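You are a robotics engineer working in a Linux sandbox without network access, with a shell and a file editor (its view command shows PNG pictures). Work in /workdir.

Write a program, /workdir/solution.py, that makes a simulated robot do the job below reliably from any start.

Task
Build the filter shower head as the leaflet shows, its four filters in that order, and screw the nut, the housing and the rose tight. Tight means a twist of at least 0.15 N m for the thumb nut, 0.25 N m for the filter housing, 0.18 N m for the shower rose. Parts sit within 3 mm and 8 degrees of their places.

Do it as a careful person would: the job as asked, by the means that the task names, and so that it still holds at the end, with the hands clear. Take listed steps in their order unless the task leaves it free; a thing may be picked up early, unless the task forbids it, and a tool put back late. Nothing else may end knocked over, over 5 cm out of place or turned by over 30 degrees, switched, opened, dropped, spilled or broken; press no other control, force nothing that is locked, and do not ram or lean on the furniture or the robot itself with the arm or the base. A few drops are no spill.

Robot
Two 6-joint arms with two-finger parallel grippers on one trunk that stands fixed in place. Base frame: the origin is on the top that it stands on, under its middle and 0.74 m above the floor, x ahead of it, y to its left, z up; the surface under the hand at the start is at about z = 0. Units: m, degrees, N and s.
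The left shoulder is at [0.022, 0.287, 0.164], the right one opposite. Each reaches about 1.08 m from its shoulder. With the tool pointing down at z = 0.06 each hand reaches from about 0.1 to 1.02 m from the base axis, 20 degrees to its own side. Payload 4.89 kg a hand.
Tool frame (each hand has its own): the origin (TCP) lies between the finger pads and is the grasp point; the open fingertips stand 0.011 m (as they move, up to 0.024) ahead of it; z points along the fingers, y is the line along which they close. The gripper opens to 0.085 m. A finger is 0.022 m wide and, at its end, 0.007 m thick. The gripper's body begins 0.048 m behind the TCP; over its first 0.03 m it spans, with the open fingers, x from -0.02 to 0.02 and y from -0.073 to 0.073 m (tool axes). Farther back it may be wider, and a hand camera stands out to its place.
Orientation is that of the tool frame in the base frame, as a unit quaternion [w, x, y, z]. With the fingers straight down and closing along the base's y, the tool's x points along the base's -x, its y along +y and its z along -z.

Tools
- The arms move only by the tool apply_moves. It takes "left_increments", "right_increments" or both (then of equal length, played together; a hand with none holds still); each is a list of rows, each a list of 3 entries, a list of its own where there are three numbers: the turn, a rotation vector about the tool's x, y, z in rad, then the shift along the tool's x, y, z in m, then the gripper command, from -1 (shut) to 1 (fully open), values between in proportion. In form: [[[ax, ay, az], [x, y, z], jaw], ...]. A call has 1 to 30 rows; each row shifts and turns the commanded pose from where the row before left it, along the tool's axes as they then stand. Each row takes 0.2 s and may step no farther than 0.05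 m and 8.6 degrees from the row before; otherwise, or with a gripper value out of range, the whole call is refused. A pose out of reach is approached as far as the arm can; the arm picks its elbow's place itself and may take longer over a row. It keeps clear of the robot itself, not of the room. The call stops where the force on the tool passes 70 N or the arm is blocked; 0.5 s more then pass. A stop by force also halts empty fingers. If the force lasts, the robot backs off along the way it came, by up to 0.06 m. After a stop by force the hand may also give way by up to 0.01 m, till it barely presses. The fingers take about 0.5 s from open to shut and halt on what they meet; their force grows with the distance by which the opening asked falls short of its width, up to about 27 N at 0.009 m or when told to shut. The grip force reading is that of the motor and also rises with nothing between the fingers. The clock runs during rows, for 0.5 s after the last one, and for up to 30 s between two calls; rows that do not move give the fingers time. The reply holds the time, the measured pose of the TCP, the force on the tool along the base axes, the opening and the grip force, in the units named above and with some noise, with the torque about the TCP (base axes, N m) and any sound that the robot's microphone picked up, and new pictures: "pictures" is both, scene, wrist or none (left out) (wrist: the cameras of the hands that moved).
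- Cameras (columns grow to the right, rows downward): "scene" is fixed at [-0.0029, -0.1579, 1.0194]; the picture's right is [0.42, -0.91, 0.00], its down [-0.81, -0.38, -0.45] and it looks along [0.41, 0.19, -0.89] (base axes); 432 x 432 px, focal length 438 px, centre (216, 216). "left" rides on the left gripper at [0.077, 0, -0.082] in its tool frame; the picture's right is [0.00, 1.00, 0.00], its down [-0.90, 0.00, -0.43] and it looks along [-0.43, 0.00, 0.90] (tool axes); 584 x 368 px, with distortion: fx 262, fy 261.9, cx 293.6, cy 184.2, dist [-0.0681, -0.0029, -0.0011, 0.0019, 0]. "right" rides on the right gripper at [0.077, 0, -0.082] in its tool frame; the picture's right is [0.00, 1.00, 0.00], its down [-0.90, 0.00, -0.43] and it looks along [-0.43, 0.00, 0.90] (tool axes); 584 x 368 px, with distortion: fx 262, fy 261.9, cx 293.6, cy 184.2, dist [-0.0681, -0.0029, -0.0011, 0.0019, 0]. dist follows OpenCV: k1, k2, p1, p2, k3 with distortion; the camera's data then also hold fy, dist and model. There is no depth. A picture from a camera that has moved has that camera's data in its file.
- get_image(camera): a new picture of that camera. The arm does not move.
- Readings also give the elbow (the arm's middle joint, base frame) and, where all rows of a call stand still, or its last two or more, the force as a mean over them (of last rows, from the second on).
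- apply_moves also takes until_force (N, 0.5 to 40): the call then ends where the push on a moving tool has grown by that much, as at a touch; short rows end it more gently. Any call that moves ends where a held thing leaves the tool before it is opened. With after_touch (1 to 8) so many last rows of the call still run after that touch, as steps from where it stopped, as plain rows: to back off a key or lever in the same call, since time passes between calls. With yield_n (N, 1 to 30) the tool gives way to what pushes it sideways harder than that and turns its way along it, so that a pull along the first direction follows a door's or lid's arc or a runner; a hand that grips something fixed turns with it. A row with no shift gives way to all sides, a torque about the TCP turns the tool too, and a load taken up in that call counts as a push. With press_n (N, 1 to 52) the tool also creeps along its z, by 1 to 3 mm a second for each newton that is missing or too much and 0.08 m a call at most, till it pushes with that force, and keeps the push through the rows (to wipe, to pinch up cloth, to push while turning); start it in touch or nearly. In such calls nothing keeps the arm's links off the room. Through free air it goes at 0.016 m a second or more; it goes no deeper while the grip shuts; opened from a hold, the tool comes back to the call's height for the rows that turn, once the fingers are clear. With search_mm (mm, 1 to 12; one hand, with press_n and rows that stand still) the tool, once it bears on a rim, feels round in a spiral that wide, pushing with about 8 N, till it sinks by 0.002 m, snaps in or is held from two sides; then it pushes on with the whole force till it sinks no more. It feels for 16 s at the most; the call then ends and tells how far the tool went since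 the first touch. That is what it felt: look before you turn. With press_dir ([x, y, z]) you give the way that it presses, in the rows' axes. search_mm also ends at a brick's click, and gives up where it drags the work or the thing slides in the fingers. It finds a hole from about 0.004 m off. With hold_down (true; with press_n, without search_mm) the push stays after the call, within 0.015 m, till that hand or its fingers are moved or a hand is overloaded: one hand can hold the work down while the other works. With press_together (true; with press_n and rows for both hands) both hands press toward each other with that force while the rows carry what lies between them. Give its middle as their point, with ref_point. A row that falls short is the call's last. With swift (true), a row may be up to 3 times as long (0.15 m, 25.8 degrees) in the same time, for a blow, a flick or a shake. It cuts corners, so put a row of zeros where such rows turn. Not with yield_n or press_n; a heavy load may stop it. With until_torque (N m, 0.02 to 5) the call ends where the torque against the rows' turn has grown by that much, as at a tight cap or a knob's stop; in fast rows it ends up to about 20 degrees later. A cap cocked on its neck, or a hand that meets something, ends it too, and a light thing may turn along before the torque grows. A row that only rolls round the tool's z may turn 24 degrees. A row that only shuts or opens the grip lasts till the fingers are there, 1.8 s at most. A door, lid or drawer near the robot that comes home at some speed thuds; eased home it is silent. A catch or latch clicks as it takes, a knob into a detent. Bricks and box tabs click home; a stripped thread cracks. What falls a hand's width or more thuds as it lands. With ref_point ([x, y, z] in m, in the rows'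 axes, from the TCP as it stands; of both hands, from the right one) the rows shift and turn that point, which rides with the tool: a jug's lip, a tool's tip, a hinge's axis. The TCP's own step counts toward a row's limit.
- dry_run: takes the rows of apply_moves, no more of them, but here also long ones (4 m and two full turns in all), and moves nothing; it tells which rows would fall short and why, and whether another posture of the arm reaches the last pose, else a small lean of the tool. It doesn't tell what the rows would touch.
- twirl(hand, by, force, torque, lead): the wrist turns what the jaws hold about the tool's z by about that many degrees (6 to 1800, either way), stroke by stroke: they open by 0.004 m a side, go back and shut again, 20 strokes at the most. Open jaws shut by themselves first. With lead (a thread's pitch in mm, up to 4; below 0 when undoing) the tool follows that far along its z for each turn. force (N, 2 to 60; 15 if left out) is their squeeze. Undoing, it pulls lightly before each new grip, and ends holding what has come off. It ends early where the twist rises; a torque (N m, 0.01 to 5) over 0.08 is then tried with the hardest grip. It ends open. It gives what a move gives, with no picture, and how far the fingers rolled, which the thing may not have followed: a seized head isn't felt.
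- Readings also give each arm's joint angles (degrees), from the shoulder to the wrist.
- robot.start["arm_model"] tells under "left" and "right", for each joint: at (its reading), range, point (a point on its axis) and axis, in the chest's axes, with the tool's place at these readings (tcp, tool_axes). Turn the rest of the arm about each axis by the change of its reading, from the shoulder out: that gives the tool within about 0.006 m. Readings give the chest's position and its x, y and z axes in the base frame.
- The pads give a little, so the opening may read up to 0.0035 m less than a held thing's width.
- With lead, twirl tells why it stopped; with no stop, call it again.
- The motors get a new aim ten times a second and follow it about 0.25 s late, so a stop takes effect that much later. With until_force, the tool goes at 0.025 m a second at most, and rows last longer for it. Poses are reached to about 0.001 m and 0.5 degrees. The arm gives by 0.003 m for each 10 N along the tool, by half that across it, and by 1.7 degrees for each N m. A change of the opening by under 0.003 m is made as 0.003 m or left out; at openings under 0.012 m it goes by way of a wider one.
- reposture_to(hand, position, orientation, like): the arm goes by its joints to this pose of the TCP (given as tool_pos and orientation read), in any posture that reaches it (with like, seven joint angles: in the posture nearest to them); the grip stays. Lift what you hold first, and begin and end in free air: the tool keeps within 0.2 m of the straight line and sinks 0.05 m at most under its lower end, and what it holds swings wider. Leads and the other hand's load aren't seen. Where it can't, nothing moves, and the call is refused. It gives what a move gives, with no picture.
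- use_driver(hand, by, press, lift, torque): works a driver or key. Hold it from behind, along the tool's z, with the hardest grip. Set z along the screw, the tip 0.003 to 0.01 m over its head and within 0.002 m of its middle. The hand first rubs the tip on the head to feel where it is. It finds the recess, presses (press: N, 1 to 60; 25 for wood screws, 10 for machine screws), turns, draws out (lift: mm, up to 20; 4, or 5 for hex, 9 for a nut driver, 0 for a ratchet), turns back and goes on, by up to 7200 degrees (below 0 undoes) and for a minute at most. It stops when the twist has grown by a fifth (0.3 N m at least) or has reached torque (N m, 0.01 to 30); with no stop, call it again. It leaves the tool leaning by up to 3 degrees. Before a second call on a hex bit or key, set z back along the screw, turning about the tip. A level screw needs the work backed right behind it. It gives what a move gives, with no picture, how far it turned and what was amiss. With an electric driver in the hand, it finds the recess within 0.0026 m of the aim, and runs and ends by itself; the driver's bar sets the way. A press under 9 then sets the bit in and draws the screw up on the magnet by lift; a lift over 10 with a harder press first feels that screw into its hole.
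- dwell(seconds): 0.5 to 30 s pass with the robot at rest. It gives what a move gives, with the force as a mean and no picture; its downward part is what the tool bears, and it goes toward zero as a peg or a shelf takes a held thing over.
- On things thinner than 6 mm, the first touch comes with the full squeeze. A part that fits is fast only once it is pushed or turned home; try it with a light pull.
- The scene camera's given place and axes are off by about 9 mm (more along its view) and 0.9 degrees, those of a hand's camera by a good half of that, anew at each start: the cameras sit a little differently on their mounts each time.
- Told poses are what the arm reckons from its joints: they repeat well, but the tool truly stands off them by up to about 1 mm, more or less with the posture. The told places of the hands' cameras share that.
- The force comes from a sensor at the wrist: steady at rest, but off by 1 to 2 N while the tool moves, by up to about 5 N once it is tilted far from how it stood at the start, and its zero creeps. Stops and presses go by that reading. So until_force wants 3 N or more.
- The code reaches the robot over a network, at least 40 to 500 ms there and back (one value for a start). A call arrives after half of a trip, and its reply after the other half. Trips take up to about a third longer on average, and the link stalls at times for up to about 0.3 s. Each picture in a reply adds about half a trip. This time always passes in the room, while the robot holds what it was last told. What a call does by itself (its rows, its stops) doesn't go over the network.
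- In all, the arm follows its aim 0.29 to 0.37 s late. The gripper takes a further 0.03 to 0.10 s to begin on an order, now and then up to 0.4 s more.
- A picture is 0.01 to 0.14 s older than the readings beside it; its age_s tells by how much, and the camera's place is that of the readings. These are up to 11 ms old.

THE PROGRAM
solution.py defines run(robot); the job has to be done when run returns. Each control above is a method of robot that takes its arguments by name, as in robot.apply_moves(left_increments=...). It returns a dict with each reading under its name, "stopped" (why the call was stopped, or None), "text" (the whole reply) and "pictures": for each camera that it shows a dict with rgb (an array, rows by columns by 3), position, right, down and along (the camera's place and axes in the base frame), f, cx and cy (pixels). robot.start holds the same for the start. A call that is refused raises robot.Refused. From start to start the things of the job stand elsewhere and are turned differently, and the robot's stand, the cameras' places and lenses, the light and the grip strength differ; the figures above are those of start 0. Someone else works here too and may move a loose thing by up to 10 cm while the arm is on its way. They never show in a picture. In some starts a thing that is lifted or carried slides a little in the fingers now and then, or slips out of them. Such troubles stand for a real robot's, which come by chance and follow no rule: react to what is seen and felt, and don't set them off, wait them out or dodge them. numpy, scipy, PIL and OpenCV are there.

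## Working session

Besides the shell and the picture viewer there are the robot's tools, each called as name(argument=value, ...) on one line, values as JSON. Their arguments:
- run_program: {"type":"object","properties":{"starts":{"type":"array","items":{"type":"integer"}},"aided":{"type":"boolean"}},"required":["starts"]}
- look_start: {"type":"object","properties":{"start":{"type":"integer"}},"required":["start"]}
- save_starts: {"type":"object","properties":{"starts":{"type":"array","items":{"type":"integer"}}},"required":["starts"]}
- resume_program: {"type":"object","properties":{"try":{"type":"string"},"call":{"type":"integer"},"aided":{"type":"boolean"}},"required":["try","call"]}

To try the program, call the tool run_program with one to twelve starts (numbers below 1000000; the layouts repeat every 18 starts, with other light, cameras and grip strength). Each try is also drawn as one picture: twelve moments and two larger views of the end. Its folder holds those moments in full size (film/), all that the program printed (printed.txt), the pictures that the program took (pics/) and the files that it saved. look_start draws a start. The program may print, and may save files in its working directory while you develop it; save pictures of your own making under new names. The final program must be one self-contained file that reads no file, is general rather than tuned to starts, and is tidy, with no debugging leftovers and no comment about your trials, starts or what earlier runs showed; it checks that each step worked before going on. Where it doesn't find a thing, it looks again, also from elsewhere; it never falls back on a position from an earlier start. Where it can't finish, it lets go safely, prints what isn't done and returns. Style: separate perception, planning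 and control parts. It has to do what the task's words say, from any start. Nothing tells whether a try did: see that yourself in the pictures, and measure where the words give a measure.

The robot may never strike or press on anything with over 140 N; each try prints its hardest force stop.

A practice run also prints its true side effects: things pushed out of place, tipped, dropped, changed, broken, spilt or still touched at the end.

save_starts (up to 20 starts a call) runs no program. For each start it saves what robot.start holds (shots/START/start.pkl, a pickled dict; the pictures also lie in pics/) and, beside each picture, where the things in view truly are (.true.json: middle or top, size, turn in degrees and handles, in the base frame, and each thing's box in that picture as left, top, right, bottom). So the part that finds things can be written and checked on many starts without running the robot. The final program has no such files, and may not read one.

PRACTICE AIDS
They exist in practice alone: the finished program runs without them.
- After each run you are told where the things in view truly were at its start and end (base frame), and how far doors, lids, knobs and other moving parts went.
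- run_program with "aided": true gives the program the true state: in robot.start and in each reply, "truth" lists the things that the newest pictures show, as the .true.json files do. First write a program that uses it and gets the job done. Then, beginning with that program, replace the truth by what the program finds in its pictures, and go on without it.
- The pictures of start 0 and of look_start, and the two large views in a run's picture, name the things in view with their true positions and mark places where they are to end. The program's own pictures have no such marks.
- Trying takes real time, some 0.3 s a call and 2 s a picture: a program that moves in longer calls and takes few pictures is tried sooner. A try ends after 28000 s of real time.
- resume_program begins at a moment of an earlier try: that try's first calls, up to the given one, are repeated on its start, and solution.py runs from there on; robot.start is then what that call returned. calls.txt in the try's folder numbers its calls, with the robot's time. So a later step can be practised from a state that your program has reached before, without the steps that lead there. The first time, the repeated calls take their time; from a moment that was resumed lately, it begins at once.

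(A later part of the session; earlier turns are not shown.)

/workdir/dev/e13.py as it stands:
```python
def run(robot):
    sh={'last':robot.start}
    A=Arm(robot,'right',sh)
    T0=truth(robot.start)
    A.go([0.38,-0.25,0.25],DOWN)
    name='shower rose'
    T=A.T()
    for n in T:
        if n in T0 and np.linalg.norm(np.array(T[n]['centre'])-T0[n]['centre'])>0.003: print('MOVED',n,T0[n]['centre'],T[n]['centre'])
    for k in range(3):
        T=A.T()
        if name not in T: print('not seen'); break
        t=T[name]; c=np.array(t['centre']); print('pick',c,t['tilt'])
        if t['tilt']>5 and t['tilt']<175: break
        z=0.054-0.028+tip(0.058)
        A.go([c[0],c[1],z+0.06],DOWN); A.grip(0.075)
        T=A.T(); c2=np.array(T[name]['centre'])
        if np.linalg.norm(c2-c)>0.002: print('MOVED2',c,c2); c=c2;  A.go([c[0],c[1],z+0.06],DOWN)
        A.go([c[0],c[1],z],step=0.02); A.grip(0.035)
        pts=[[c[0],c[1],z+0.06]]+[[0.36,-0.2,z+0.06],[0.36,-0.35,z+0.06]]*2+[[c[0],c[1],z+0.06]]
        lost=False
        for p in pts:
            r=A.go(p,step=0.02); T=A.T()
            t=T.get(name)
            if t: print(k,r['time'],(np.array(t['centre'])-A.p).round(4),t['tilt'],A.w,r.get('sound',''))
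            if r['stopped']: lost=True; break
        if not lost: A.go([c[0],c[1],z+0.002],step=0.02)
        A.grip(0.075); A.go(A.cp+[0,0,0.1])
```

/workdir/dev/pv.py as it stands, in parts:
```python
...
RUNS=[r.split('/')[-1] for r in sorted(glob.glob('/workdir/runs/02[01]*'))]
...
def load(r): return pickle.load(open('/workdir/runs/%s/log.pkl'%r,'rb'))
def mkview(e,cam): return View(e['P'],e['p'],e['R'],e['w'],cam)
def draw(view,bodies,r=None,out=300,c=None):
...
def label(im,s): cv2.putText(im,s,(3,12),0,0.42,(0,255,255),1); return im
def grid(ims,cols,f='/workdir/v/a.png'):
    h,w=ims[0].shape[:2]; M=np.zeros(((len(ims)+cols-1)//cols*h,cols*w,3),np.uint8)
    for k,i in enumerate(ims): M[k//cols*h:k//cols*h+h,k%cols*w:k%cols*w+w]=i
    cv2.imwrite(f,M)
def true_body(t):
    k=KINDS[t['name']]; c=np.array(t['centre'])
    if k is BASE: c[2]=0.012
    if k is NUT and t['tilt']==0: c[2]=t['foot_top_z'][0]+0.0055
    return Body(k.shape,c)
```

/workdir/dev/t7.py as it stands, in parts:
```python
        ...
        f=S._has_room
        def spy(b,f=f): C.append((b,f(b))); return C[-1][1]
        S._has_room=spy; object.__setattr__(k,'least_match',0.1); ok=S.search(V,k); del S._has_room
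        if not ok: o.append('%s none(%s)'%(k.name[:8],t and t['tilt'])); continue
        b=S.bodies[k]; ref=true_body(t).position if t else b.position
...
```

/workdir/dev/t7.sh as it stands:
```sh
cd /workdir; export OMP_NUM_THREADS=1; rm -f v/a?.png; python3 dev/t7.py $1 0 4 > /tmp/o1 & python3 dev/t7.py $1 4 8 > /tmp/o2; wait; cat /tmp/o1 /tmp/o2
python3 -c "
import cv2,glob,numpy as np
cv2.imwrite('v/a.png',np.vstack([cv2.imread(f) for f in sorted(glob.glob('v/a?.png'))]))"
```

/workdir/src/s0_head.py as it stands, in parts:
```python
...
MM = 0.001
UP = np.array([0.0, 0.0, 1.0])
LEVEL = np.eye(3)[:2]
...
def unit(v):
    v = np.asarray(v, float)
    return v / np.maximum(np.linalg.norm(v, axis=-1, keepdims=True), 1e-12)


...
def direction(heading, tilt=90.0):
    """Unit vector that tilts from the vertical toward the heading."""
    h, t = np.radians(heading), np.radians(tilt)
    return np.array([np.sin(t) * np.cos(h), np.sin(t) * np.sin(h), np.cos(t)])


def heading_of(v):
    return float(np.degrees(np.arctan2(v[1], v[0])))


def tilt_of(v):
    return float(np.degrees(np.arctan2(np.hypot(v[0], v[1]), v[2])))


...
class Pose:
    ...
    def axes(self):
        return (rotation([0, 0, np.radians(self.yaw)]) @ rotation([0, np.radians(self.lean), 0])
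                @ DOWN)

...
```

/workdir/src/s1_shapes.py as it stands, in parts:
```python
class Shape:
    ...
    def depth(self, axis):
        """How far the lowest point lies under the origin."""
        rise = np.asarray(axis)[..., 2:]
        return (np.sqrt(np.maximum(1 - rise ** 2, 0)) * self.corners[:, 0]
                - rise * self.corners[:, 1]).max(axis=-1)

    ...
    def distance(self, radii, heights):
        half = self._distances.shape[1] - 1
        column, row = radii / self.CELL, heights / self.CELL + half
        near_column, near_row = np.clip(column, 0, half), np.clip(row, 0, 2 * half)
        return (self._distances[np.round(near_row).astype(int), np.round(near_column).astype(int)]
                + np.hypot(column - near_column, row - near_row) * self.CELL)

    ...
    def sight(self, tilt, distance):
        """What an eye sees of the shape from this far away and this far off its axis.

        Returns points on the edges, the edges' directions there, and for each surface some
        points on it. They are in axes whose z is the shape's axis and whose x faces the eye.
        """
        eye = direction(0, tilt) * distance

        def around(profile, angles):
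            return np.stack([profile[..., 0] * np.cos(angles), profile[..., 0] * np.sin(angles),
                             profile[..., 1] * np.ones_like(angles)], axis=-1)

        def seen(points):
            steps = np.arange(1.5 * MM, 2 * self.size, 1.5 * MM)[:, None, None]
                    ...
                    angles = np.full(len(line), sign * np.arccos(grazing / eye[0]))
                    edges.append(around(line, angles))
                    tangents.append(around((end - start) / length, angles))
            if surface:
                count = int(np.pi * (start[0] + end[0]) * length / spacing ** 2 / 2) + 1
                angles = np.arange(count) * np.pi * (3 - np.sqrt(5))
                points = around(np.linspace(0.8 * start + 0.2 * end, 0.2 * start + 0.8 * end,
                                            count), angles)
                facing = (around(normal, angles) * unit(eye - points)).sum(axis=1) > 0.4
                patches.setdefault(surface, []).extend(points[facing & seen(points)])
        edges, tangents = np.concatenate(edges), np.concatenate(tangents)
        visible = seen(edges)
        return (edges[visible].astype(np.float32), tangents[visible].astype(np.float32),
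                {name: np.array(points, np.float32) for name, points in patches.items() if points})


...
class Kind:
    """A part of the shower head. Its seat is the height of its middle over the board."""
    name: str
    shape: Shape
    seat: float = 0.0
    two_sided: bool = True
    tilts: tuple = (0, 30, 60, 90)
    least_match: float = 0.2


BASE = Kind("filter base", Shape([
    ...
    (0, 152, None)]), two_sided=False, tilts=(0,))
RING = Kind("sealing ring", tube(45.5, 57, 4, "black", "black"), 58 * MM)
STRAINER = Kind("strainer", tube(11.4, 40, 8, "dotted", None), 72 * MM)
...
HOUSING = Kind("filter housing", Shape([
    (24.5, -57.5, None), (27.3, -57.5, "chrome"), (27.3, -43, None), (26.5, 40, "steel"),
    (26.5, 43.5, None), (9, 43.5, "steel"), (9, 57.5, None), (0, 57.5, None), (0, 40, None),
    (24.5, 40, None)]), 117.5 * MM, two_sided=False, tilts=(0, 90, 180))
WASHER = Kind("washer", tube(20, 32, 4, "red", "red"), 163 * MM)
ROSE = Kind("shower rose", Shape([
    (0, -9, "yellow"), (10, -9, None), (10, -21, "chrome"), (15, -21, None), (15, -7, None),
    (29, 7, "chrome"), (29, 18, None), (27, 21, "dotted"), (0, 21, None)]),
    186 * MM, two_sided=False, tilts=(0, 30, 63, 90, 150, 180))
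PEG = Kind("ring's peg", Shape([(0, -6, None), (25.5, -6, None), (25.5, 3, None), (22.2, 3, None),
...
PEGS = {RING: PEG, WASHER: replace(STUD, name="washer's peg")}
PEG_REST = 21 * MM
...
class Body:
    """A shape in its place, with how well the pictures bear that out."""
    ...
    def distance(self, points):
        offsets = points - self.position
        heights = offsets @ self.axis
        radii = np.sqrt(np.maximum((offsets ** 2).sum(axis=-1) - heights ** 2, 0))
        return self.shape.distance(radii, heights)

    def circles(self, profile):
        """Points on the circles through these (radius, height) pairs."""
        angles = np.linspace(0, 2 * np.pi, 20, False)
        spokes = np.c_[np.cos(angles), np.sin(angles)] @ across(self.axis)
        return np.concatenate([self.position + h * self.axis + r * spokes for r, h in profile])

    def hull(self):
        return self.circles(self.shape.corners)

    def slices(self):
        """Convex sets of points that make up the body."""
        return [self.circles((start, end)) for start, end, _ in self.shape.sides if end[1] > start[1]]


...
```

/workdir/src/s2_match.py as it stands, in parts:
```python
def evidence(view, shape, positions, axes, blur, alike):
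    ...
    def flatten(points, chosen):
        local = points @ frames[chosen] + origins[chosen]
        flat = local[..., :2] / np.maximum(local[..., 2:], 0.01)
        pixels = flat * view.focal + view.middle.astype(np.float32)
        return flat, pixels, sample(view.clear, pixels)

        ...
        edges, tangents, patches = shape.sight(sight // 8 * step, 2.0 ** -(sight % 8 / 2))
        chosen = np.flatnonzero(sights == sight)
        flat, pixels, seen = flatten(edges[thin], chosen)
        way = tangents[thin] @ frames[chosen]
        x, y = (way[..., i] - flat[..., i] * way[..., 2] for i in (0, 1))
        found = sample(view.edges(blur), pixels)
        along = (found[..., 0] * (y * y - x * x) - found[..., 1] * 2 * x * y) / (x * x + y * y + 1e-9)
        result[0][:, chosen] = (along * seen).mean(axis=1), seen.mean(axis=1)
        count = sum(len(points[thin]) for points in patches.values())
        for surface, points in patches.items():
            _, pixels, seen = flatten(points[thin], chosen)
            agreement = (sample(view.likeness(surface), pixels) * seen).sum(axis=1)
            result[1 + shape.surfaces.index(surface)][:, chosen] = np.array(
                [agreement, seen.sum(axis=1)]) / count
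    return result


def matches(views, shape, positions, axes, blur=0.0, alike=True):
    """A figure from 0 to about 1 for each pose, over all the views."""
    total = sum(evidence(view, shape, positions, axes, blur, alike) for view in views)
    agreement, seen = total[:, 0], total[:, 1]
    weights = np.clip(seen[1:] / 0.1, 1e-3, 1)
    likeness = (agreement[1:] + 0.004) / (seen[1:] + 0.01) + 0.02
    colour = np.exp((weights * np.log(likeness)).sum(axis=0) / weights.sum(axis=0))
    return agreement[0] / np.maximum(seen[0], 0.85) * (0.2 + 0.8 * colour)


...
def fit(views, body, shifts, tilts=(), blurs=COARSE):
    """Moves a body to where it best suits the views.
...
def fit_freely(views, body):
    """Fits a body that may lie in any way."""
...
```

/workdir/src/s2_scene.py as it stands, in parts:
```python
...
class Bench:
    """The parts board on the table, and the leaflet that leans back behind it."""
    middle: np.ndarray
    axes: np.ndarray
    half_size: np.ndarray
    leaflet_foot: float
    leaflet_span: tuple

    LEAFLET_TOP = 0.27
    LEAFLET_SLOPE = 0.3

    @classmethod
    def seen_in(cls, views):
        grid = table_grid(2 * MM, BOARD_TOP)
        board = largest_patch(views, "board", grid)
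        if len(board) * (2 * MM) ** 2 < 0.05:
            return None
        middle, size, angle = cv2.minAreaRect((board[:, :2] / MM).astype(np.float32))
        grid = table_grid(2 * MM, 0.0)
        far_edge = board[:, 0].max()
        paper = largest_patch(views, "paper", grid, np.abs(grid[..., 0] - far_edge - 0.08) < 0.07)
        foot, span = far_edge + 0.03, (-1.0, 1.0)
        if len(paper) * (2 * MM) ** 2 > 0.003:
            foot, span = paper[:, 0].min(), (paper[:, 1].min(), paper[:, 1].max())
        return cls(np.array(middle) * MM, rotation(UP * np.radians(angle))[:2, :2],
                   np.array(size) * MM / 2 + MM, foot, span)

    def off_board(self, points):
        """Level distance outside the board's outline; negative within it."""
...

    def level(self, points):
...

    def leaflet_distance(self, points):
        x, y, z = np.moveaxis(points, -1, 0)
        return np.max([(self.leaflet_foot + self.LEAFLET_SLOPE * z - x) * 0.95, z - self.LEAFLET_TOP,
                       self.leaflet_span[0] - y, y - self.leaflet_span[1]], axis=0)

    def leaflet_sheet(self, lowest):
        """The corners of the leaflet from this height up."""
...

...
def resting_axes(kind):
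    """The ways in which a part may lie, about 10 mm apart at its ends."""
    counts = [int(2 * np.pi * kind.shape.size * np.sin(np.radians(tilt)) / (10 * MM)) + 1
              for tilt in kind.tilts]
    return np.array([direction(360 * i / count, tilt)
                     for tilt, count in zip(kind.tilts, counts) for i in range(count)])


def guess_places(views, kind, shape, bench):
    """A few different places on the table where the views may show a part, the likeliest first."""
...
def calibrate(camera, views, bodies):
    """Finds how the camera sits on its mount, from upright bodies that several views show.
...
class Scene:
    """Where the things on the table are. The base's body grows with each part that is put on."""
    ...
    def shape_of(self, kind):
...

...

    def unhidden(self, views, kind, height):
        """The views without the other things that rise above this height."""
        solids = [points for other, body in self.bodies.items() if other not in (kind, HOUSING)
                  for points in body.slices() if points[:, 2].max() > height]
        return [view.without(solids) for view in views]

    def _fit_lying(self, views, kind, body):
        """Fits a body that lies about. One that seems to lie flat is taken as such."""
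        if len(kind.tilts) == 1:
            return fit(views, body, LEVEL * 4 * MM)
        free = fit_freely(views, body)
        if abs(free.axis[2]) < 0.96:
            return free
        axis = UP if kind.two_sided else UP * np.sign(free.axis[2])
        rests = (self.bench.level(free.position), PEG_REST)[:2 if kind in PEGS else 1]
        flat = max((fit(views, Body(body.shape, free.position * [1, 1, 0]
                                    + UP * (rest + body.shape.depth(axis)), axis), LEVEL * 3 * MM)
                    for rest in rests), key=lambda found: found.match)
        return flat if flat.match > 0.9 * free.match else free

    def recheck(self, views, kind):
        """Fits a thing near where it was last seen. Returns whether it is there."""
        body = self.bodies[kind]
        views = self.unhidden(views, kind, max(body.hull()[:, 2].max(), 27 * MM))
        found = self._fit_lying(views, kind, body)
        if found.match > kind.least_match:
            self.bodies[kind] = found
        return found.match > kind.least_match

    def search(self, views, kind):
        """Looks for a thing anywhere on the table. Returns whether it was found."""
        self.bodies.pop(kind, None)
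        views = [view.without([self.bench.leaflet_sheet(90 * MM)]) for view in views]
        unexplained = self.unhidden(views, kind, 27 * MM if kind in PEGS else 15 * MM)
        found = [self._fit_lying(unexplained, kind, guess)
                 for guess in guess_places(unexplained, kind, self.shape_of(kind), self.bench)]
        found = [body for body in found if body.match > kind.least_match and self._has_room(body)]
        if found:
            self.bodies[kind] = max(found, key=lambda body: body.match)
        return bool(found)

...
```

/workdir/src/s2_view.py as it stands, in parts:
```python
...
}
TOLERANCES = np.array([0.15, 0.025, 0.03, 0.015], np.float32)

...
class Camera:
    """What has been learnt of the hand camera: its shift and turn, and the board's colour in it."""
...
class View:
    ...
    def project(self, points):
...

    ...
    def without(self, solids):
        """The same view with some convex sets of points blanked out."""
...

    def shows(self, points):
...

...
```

View /workdir/v/a.png

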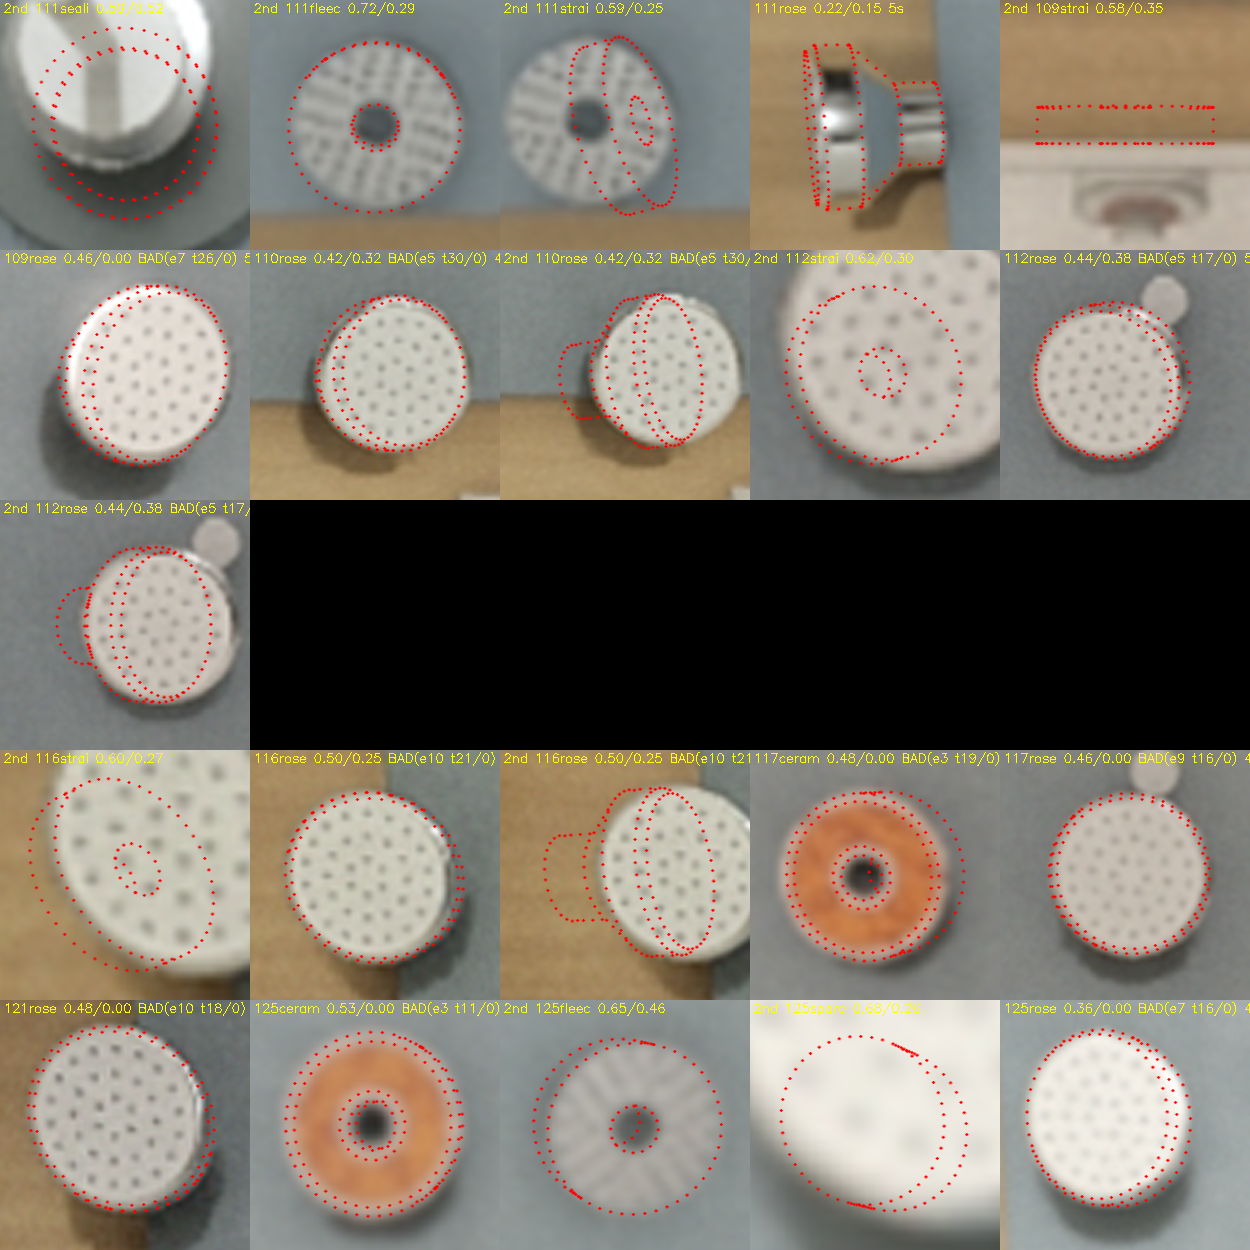

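```bash
cd /workdir; python3 - <<'E'
p='src/s1_shapes.py'; s=open(p).read()
s=s.replace("""        Returns points on the edges, the edges' directions there, and for each surface some
        points on it. They are in axes whose z is the shape's axis and whose x faces the eye.""",
"""        Returns points on the edges, the edges' directions there, and for each surface some
        points on it with the directions that they mirror. All are in axes whose z is the
        shape's axis and whose x faces the eye.""")
s=s.replace("""                facing = (around(normal, angles) * unit(eye - points)).sum(axis=1) > 0.4
                patches.setdefault(surface, []).extend(points[facing & seen(points)])
""","""                normals, to_eye = around(normal, angles), unit(eye - points)
                facing = (normals * to_eye).sum(axis=1)
                spots = np.stack([points, 2 * facing[:, None] * normals - to_eye], axis=1)
                patches.setdefault(surface, []).extend(spots[(facing > 0.4) & seen(points)])
""")
s=s.replace("{name: np.array(points, np.float32) for name, points in patches.items() if points})","{name: np.array(spots, np.float32) for name, spots in patches.items() if spots})")
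s=s.replace('(15, -21, None), (15, -7, None),','(15, -21, "chrome"), (15, -7, "chrome"),')
s=s.replace('''    """A part of the shower head. Its seat is the height of its middle over the board."""''',
'''    """A thing on the table.

    Its seat is the height of its middle over the board once it is built in. Its rests are the
    tilts at which it lies by itself.
    """''')
s=s.replace("    tilts: tuple = (0, 30, 60, 90)\n","    rests: tuple = (0, 90)\n")
s=s.replace("tilts=(0, 30, 63, 90, 150, 180)","rests=(0, 63, 90, 180)").replace("tilts=","rests=")
s=s.replace('"black", "black"), 58 * MM)','"black", "black"), 58 * MM, rests=(0,))').replace('"red", "red"), 163 * MM)','"red", "red"), 163 * MM, rests=(0,))')
s=s.replace("    least_match: float = 0.2\n","    least_match: float = 0.2\n    may_lean: bool = True\n")
s=s.replace("two_sided=False, rests=(0,))","two_sided=False, rests=(0,), may_lean=False)")
s=s.replace('(0, 6, None)]), rests=(0,))','(0, 6, None)]), rests=(0,), may_lean=False)').replace('            rests=(0,))\nPEGS','            rests=(0,), may_lean=False)\nPEGS')
s=s.replace('''    def hull(self):
        return self.circles(self.shape.corners)
''','''    def hull(self):
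        return self.circles(self.shape.corners)

    def filling(self):
        """Points on it and within it."""
        return self.circles([*self.shape.corners, *self.shape.corners * [0.5, 1]])
''')
open(p,'w').write(s)
p='src/s2_view.py'; s=open(p).read()
s=s.replace("TOLERANCES =",'MIRRORS = ("chrome", "steel")\nTOLERANCES =')
open(p,'w').write(s)
p='src/s2_match.py'; s=open(p).read()
s=s.replace("""        count = sum(len(points[thin]) for points in patches.values())
        for surface, points in patches.items():
            _, pixels, seen = flatten(points[thin], chosen)
""","""        count = sum(len(spots[thin]) for spots in patches.values())
        for surface, spots in patches.items():
            _, pixels, seen = flatten(spots[thin, 0], chosen)
            if surface in MIRRORS:  # They have no colour of their own where they mirror the table.
                seen = seen * (frames[chosen] @ view.axes[2] @ spots[thin, 1].T > 0.1)
""")
s=s.replace("(agreement[1:] + 0.004) / (seen[1:] + 0.01)","(agreement[1:] + 0.001) / (seen[1:] + 0.005)")
open(p,'w').write(s)
p='src/s2_scene.py'; s=open(p).read()
s=s.replace('''    counts = [int(2 * np.pi * kind.shape.size * np.sin(np.radians(tilt)) / (10 * MM)) + 1
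              for tilt in kind.tilts]
    return np.array([direction(360 * i / count, tilt)
                     for tilt, count in zip(kind.tilts, counts) for i in range(count)])''','''    tilts = {*kind.rests, 30, 60} if kind.may_lean and kind is not HOUSING else kind.rests
    counts = [int(2 * np.pi * kind.shape.size * np.sin(np.radians(tilt)) / (10 * MM)) + 1
              for tilt in tilts]
    return np.array([direction(360 * i / count, tilt)
                     for tilt, count in zip(tilts, counts) for i in range(count)])''')
i=s.index("    def unhidden(")
s=s[:i]+'''    def unhidden(self, views, kind, height):
        """The views without the other things that rise above this height."""
        solids = [points for other, body in self.bodies.items()
                  if other not in (kind, PEGS.get(kind), HOUSING)
                  for points in body.slices() if points[:, 2].max() > height]
        return [view.without(solids) for view in views]

    def _gap(self, kind, body):
        """How far a body is from the nearest other thing."""
        points = body.filling()
        return np.min([self.bench.leaflet_distance(points)]
                      + [other.distance(points) for name, other in self.bodies.items()
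                         if name not in (kind, PEGS.get(kind))])

    def _fit_lying(self, views, kind, body):
        """Fits a body that lies about. One that seems to rest by itself is taken as such."""
        if not kind.may_lean:
            return fit(views, body, LEVEL * 4 * MM)
        free = fit_freely(views, body)
        axis = -free.axis if kind.two_sided and free.axis[2] < 0 else free.axis
        tilt = min(kind.rests, key=lambda rest: abs(rest - tilt_of(axis)))
        axis = direction(heading_of(axis), tilt)
        swing = [np.cross(UP, axis) * 0.1] if tilt % 180 else ()
        grounds = (self.bench.level(free.position), PEG_REST)[:2 if kind in PEGS else 1]
        resting = max((fit(views, Body(body.shape, free.position * [1, 1, 0]
                                       + UP * (ground + body.shape.depth(axis)), axis),
                           LEVEL * 4 * MM, swing) for ground in grounds), key=lambda b: b.match)
        propped = (self._gap(kind, free) < 4 * MM
                   or abs(self.bench.off_board(free.position)) < body.shape.radius)
        return resting if resting.match > (0.9 if propped else 0.7) * free.match else free

    def recheck(self, views, kind):
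        """Fits a thing near where it was last seen. Returns whether it is there."""
        body = self.bodies[kind]
        views = self.unhidden(views, kind, max(body.hull()[:, 2].max(), 27 * MM))
        found = self._fit_lying(views, kind, body)
        if found.match > kind.least_match:
            self.bodies[kind] = found
        return found.match > kind.least_match

    def search(self, views, kind):
        """Looks for a thing in the open, and then on other things. Returns whether it was found."""
        self.bodies.pop(kind, None)
        views = [view.without([self.bench.leaflet_sheet(90 * MM)]) for view in views]
        for height in (15 * MM, 33 * MM):
            unexplained = self.unhidden(views, kind, height)
            found = [self._fit_lying(unexplained, kind, guess)
                     for guess in guess_places(unexplained, kind, self.shape_of(kind), self.bench)]
            found = [body for body in found
                     if body.match > kind.least_match and self._has_room(kind, body)]
            if found:
                self.bodies[kind] = max(found, key=lambda body: body.match)
                return True
        return False

    def _has_room(self, kind, body):
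        return self._gap(kind, body) > -5 * MM and body.lowest > -6 * MM
'''
open(p,'w').write(s)
p='dev/t7.py'; s=open(p).read()
s=s.replace("def spy(b,f=f): C.append((b,f(b)))","def spy(k,b,f=f): C.append((b,f(k,b)))").replace("if not ok: o.append('%s none(%s)'%(k.name[:8],t and t['tilt']))","if not ok: o.append('%s none(%s) %s'%(k.name[:8],t and t['tilt'],[(c.position.round(3),round(c.match,2),S._gap(k,c)) for c,_ in C[:2]]))")
open(p,'w').write(s)
E
bash dev/t7.sh survey
```

```text
111 base 0.51/0.00|thumb 0.71/0.00|washe 0.78/0.00|ceram 0.50/0.00|zinc 0.43/0.00|carbo 0.43/0.10|seali 0.59/0.18|fleec 0.72/0.29|strai 0.59/0.25|spare 0.54/0.11|rose 0.26/0.14 6s|housi 0.39/0.21 7s
109 base 0.51/0.00|thumb 0.71/0.00|washe 0.77/0.00|ceram 0.50/0.00|zinc 0.44/0.00|carbo 0.41/0.17|seali 0.52/0.22|fleec 0.57/0.13|strai 0.58/0.14|spare 0.54/0.13|rose 0.52/0.00 6s|housi 0.32/0.14 6s
110 base 0.44/0.00|thumb 0.62/0.00|washe 0.66/0.00|ceram 0.46/0.00|zinc 0.51/0.00|carbo 0.43/0.00|seali 0.59/0.00|fleec 0.61/0.13|strai 0.60/0.20|spare 0.58/0.00|rose 0.50/0.29 5s|housi 0.29/0.00 5s
112 base 0.40/0.00|thumb 0.60/0.00|washe 0.65/0.00 BAD(e9 t0/0)|ceram 0.51/0.00|zinc 0.41/0.00|carbo 0.38/0.00|seali 0.63/0.19|fleec 0.67/0.00|strai 0.46/0.30|spare 0.33/0.20|rose 0.42/0.32 6s|housi 0.37/0.00 6s
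116 base 0.47/0.00|thumb 0.68/0.00|washe 0.75/0.00|ceram 0.42/0.19|zinc 0.48/0.00|carbo 0.41/0.00|seali 0.62/0.00|fleec 0.73/0.18|strai 0.60/0.27|spare 0.54/0.00|rose 0.55/0.36 7s|housi 0.40/0.00 6s
117 base 0.47/0.00|thumb 0.47/0.00|washe 0.76/0.00|ceram 0.46/0.00|zinc 0.43/0.00|carbo 0.42/0.13|seali 0.58/0.35|fleec 0.71/0.16|strai 0.51/0.22|spare 0.37/0.20|rose 0.45/0.30 4s|housi 0.39/0.00 5s
121 base 0.45/0.00|thumb 0.48/0.00|washe 0.68/0.00|ceram 0.51/0.00|zinc 0.50/0.00|carbo 0.38/0.00|seali 0.53/0.22|fleec 0.64/0.00|strai 0.63/0.15|spare 0.48/0.14|rose 0.55/0.00 6s|housi 0.33/0.00 6s
125 base 0.46/0.00|thumb 0.49/0.00|washe 0.75/0.00|ceram 0.45/0.00|zinc 0.45/0.00|carbo 0.43/0.17|seali 0.54/0.18|fleec 0.65/0.46|strai 0.27/0.18|spare 0.68/0.26|rose 0.35/0.27 5s|filter h none(90) [(array([ 0.49, -0.06,  0.04]), 0.28, np.float64(-0.011847209672043956)), (array([0.52, 0.16, 0.03]), 0.13, np.float64(-0.0375181770054081))]
```

```bash
cd /workdir; cat > dev/t8.py <<'E'
exec(open('/workdir/dev/pv.py').read())
cal=pickle.load(open('/workdir/dev/cal.pkl','rb'))
ims=[]
for r in RUNS:
    l=load(r); cam=Camera(cal[r][0]); mkview(l[1],cam)
    E=[e for e in l if e['tag']=='survey']; V=[mkview(e,cam) for e in E]; T={}
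    for e in E: T.update(e['truth'])
    b=Bench.seen_in(V); t=T['shower head leaflet']; print(r,t['centre'],t['size'],t['yaw'],t['tilt'],t['foot_top_z'],'foot %.3f'%b.leaflet_foot,np.array(b.leaflet_span))
    if r[-3:] in('125','111'):
      for v in (V[0],V[2]):
        im=v.rgb[:,:,::-1].astype(np.uint8).copy()
        for sl,c in ((0.3,(0,0,255)),(0.68,(0,255,0))):
            for y in b.leaflet_span:
                p=v.project(np.array([[b.leaflet_foot,y,0],[b.leaflet_foot+sl*0.1,y,0.1]])).astype(int); cv2.line(im,p[0],p[1],c,1)
        ims.append(im[150:])
grid(ims,2)
E
python3 dev/t8.py
```

```text
020_start111 [0.632, -0.054, 0.133] [0.42, 0.193, 0.265] -89.0 0 [0.0, 0.265] foot 0.536 [-0.27  0.16]
021_start109 [0.64, 0.029, 0.133] [0.42, 0.193, 0.265] -90.0 0 [0.0, 0.265] foot 0.548 [-0.2   0.25]
021_start110 [0.593, 0.009, 0.133] [0.42, 0.193, 0.265] -90.0 0 [0.0, 0.265] foot 0.494 [-0.21  0.24]
021_start112 [0.643, -0.004, 0.133] [0.42, 0.193, 0.265] -90.0 0 [0.0, 0.265] foot 0.552 [-0.21  0.21]
021_start116 [0.641, -0.109, 0.133] [0.42, 0.193, 0.265] -88.0 0 [0.0, 0.265] foot 0.544 [-0.34  0.12]
021_start117 [0.597, -0.124, 0.133] [0.42, 0.193, 0.265] -91.0 0 [0.0, 0.265] foot 0.500 [-0.35  0.12]
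021_start121 [0.595, -0.053, 0.133] [0.42, 0.193, 0.265] -91.0 0 [0.0, 0.265] foot 0.500 [-0.33  0.17]
021_start125 [0.645, -0.038, 0.133] [0.42, 0.193, 0.265] -90.0 0 [0.0, 0.265] foot 0.528 [-0.25  0.17]
```

View /workdir/v/a.png

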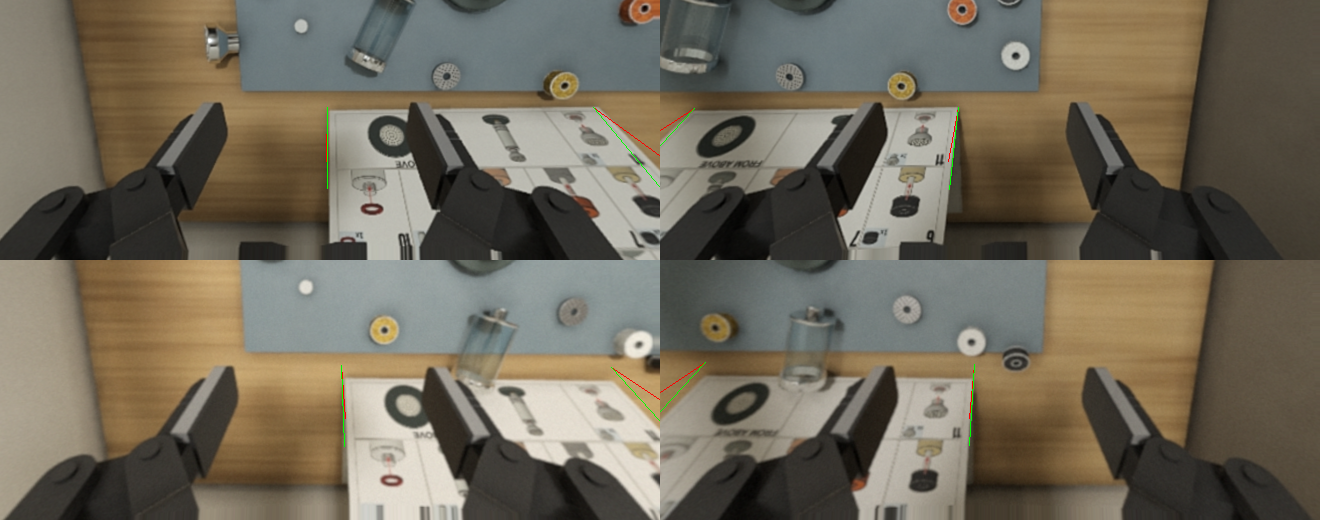

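```bash
cd /workdir; python3 - <<'E'
p='src/s2_scene.py'; s=open(p).read()
s=s.replace("LEAFLET_SLOPE = 0.3","LEAFLET_SLOPE = 0.68").replace("- x) * 0.95","- x) * 0.82")
s=s.replace("""            foot, span = paper[:, 0].min(), (paper[:, 1].min(), paper[:, 1].max())
""","""            foot = np.percentile([paper[paper[:, 1] == y, 0].min() for y in set(paper[:, 1])], 25)
            along = paper[np.abs(paper[:, 0] - foot - 15 * MM) < 8 * MM, 1]
            span = (along.min(), along.max())
""")
open(p,'w').write(s)
E
cat > dev/t9.py <<'E'
# calibration as the program does it
exec(open('/workdir/dev/pv.py').read())
cal=pickle.load(open('/workdir/dev/cal.pkl','rb')); out={}
for r in RUNS:
    t0=time.time(); l=load(r); S=Scene(); mkview(l[1],S.camera)
    V=[mkview(e,S.camera) for e in l if e['tag']=='survey']; C=[mkview(e,S.camera) for e in l if e['tag']=='cal']; T={}
    for e in l[:3]: T.update(e['truth'])
    S.bench=Bench.seen_in(V)
    for k in S.SEARCH_ORDER[:8]: S.search(V[1:2],k)
    B=[b for b in S.bodies.values() if b.axis[2]>0.9999]
    ok=calibrate(S.camera,V+C,B); out[r]=(S.camera.mount,)
    S.bench=Bench.seen_in(V); E=[]
    for k in list(S.bodies):
        S.recheck(V+C,k); E.append((S.bodies[k].position-true_body(T[k.name]).position)*1000)
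    f=lambda m:np.r_[m[:3]*1000,np.degrees(m[3:])]
    print(r[-3:],ok,len(B),f(S.camera.mount),f(cal[r][0]),'err',np.median(E,0),np.abs(E).max(0),'%.3f'%S.bench.leaflet_foot,'%.0fs'%(time.time()-t0))
pickle.dump(out,open('/workdir/dev/cal2.pkl','wb'))
E
python3 dev/t9.py; sed -i 's/cal.pkl/cal2.pkl/' dev/t7.py; bash dev/t7.sh survey2
```

```text
111 True 7 [ 7.14  0.31 -5.21 -0.21 -0.19  0.23] [ 7.2   1.05 -5.46 -0.12 -0.18  0.19] err [-0.31  1.08  0.  ] [0.67 1.62 0.  ] 0.538 6s
109 True 6 [ 1.53 -0.45  1.01 -0.11 -0.14  0.05] [ 1.55  0.29  1.38 -0.01 -0.18  0.06] err [ 0.57 -2.56  0.  ] [0.79 2.95 0.  ] 0.548 5s
110 True 7 [ 1.18  3.51  2.91 -0.12 -0.28 -0.29] [ 1.24  3.62  2.81 -0.1  -0.27 -0.31] err [-1.06  0.3   0.  ] [1.33 0.56 0.  ] 0.498 5s
112 True 8 [-3.41  6.65  3.85 -0.4   0.08 -0.1 ] [-3.08  6.43  7.65 -0.44  0.04 -0.11] err [2.77 1.4  0.  ] [2.9 2.5 0. ] 0.554 6s
116 True 7 [ 0.81  3.67 -7.92 -0.07 -0.15  0.19] [ 1.04  3.91 -8.36 -0.02 -0.16  0.16] err [ 0.09 -1.35  0.  ] [0.4  1.5  0.22] 0.546 6s
117 True 5 [ 1.75 -1.25  3.47 -0.21  0.16 -0.22] [ 1.94 -0.63  4.53 -0.11  0.14 -0.23] err [-0.78 -1.16  0.  ] [1.16 2.16 0.76] 0.502 5s
121 True 7 [ -1.35   0.57 -11.08  -0.08   0.37  -0.06] [-0.98  0.99 -9.9  -0.04  0.33 -0.09] err [-1.05  0.34  0.  ] [148.83 566.8    5.42] 0.500 6s
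125 True 6 [-0.5  -0.92 -2.17 -0.18  0.15 -0.36] [-0.62 -0.48 -3.79 -0.12  0.16 -0.4 ] err [-1.64 -1.18  0.  ] [2.08 2.13 3.11] 0.550 5s
111 base 0.47/0.00|thumb 0.48/0.00|washe 0.76/0.00|ceram 0.49/0.00|zinc 0.47/0.00|carbo 0.44/0.10|seali 0.41/0.20|fleec 0.73/0.73 BAD(e483 t90/22)|strai 0.61/0.00|spare 0.52/0.44|rose 0.31/0.31 BAD(e268 t90/63) 7s|housi 0.37/0.00 8s
109 base 0.47/0.00|thumb 0.16/0.00 BAD(e13 t90/0)|washe 0.72/0.00|ceram 0.49/0.00|zinc 0.31/0.00 BAD(e3 t12/0)|carbo 0.45/0.15|seali 0.50/0.15|fleec 0.68/0.16|strai 0.65/0.00|spare 0.51/0.43|rose 0.45/0.30 6s|housi 0.34/0.00 7s
110 base 0.44/0.00|thumb 0.62/0.00|washe 0.69/0.00|ceram 0.46/0.00|zinc 0.50/0.00|carbo 0.42/0.00|seali 0.47/0.00|fleec 0.30/0.30 BAD(e70 t29/0)|strai 0.61/0.00|spare 0.49/0.42|shower r none(63) []|housi 0.30/0.00 8s
112 base 0.49/0.00|thumb 0.54/0.00|washe 0.24/0.00 BAD(e6 t34/0)|ceram 0.52/0.00|zinc 0.47/0.00|carbo 0.40/0.00|seali 0.41/0.18 BAD(e4 t0/14)|fleec 0.69/0.31|strai 0.65/0.00|spare 0.50/0.50|rose 0.39/0.00 9s|housi 0.33/0.00 6s
116 base 0.44/0.00|thumb 0.63/0.00|washe 0.69/0.00|ceram 0.42/0.19|zinc 0.48/0.00|carbo 0.40/0.00|seali 0.63/0.18|fleec 0.68/0.23|strai 0.68/0.20|spare 0.52/0.45|rose 0.49/0.21 8s|housi 0.43/0.16 7s
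117 base 0.46/0.00|thumb 0.33/0.00|washe 0.64/0.00|ceram 0.45/0.00|zinc 0.40/0.00|carbo 0.43/0.00|seali 0.59/0.32|fleec 0.71/0.00|strai 0.59/0.00|spare 0.56/0.42|rose 0.21/0.00 4s|housi 0.31/0.00 6s
121 base 0.37/0.00|thumb 0.12/0.12 BAD(e17 t0/5)|washe 0.40/0.40 BAD(e17 t68/39)|ceram 0.51/0.00|zinc 0.36/0.00|carbo 0.40/0.13|seali 0.59/0.21|fleec 0.63/0.11|strai 0.25/0.25 BAD(e92 t30/0)|spare 0.47/0.41|rose 0.53/0.00 7s|housi 0.37/0.00 7s
125 base 0.48/0.00|thumb 0.42/0.00|washe 0.70/0.00|ceram 0.46/0.00|zinc 0.44/0.00|carbo 0.40/0.17|seali 0.61/0.18|fleec 0.68/0.26|strai 0.24/0.24 BAD(e289 t66/90)|spare 0.65/0.54|rose 0.41/0.00 8s|housi 0.28/0.00 10s
```

View /workdir/v/a.png

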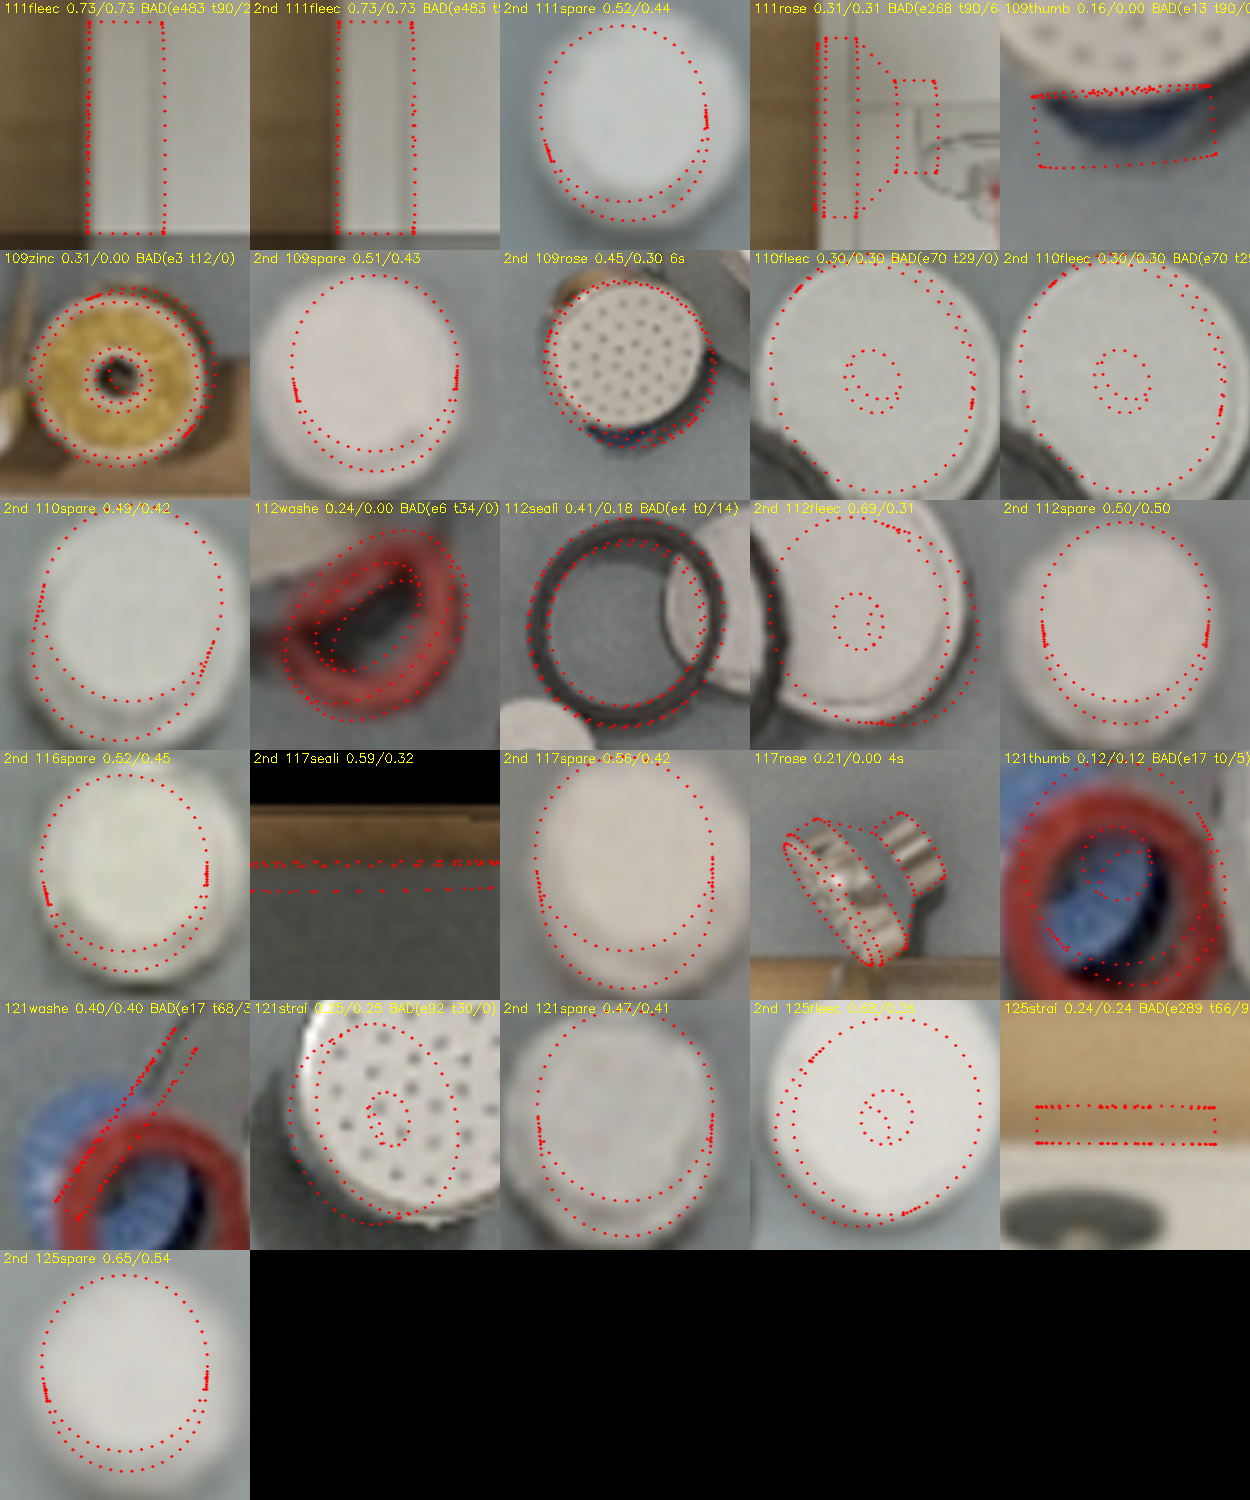

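```bash
cd /workdir; cat > dev/t8.py <<'E'
exec(open('/workdir/dev/pv.py').read())
cal=pickle.load(open('/workdir/dev/cal2.pkl','rb'))
ims=[]
for r,n in ((RUNS[2],ROSE),(RUNS[0],ROSE),(RUNS[5],ROSE),(RUNS[7],STRAINER),(RUNS[2],FLEECE),(RUNS[6],STRAINER)):
    l=load(r); cam=Camera(cal[r][0]); mkview(l[1],cam)
    for tag in ('survey2','close2:'+n.name):
      E=[e for e in l if e['tag']==tag]; V=[mkview(e,cam) for e in E]; T={}
      for e in E: T.update(e['truth'])
      if n.name not in T: print(r,n.name,tag,'not seen'); continue
      t=T[n.name]; b=true_body(t)
      C=[fit_freely(V,replace(b,axis=direction(h,t['tilt']))) for h in range(0,360,20)]; b=max(C,key=lambda b:b.match)
      V=sorted(V,key=lambda v:-v.shows(b.hull()).mean()+np.linalg.norm(v.position-b.position))
      for v in V[:2 if n is ROSE else 1]:
        if v.shows(b.hull()).mean()>0.2: ims.append(label(draw(v,[b],out=250),'%s %.2f %.2f %s t%.0f'%(r[-3:],b.match,matches([v],b.shape,b.position[None],b.axis[None])[0],(b.position*1000).round(),tilt_of(b.axis))))
grid(ims,6,'/workdir/v/b.png')
E
python3 dev/t8.py
```

```text
(no output)
```

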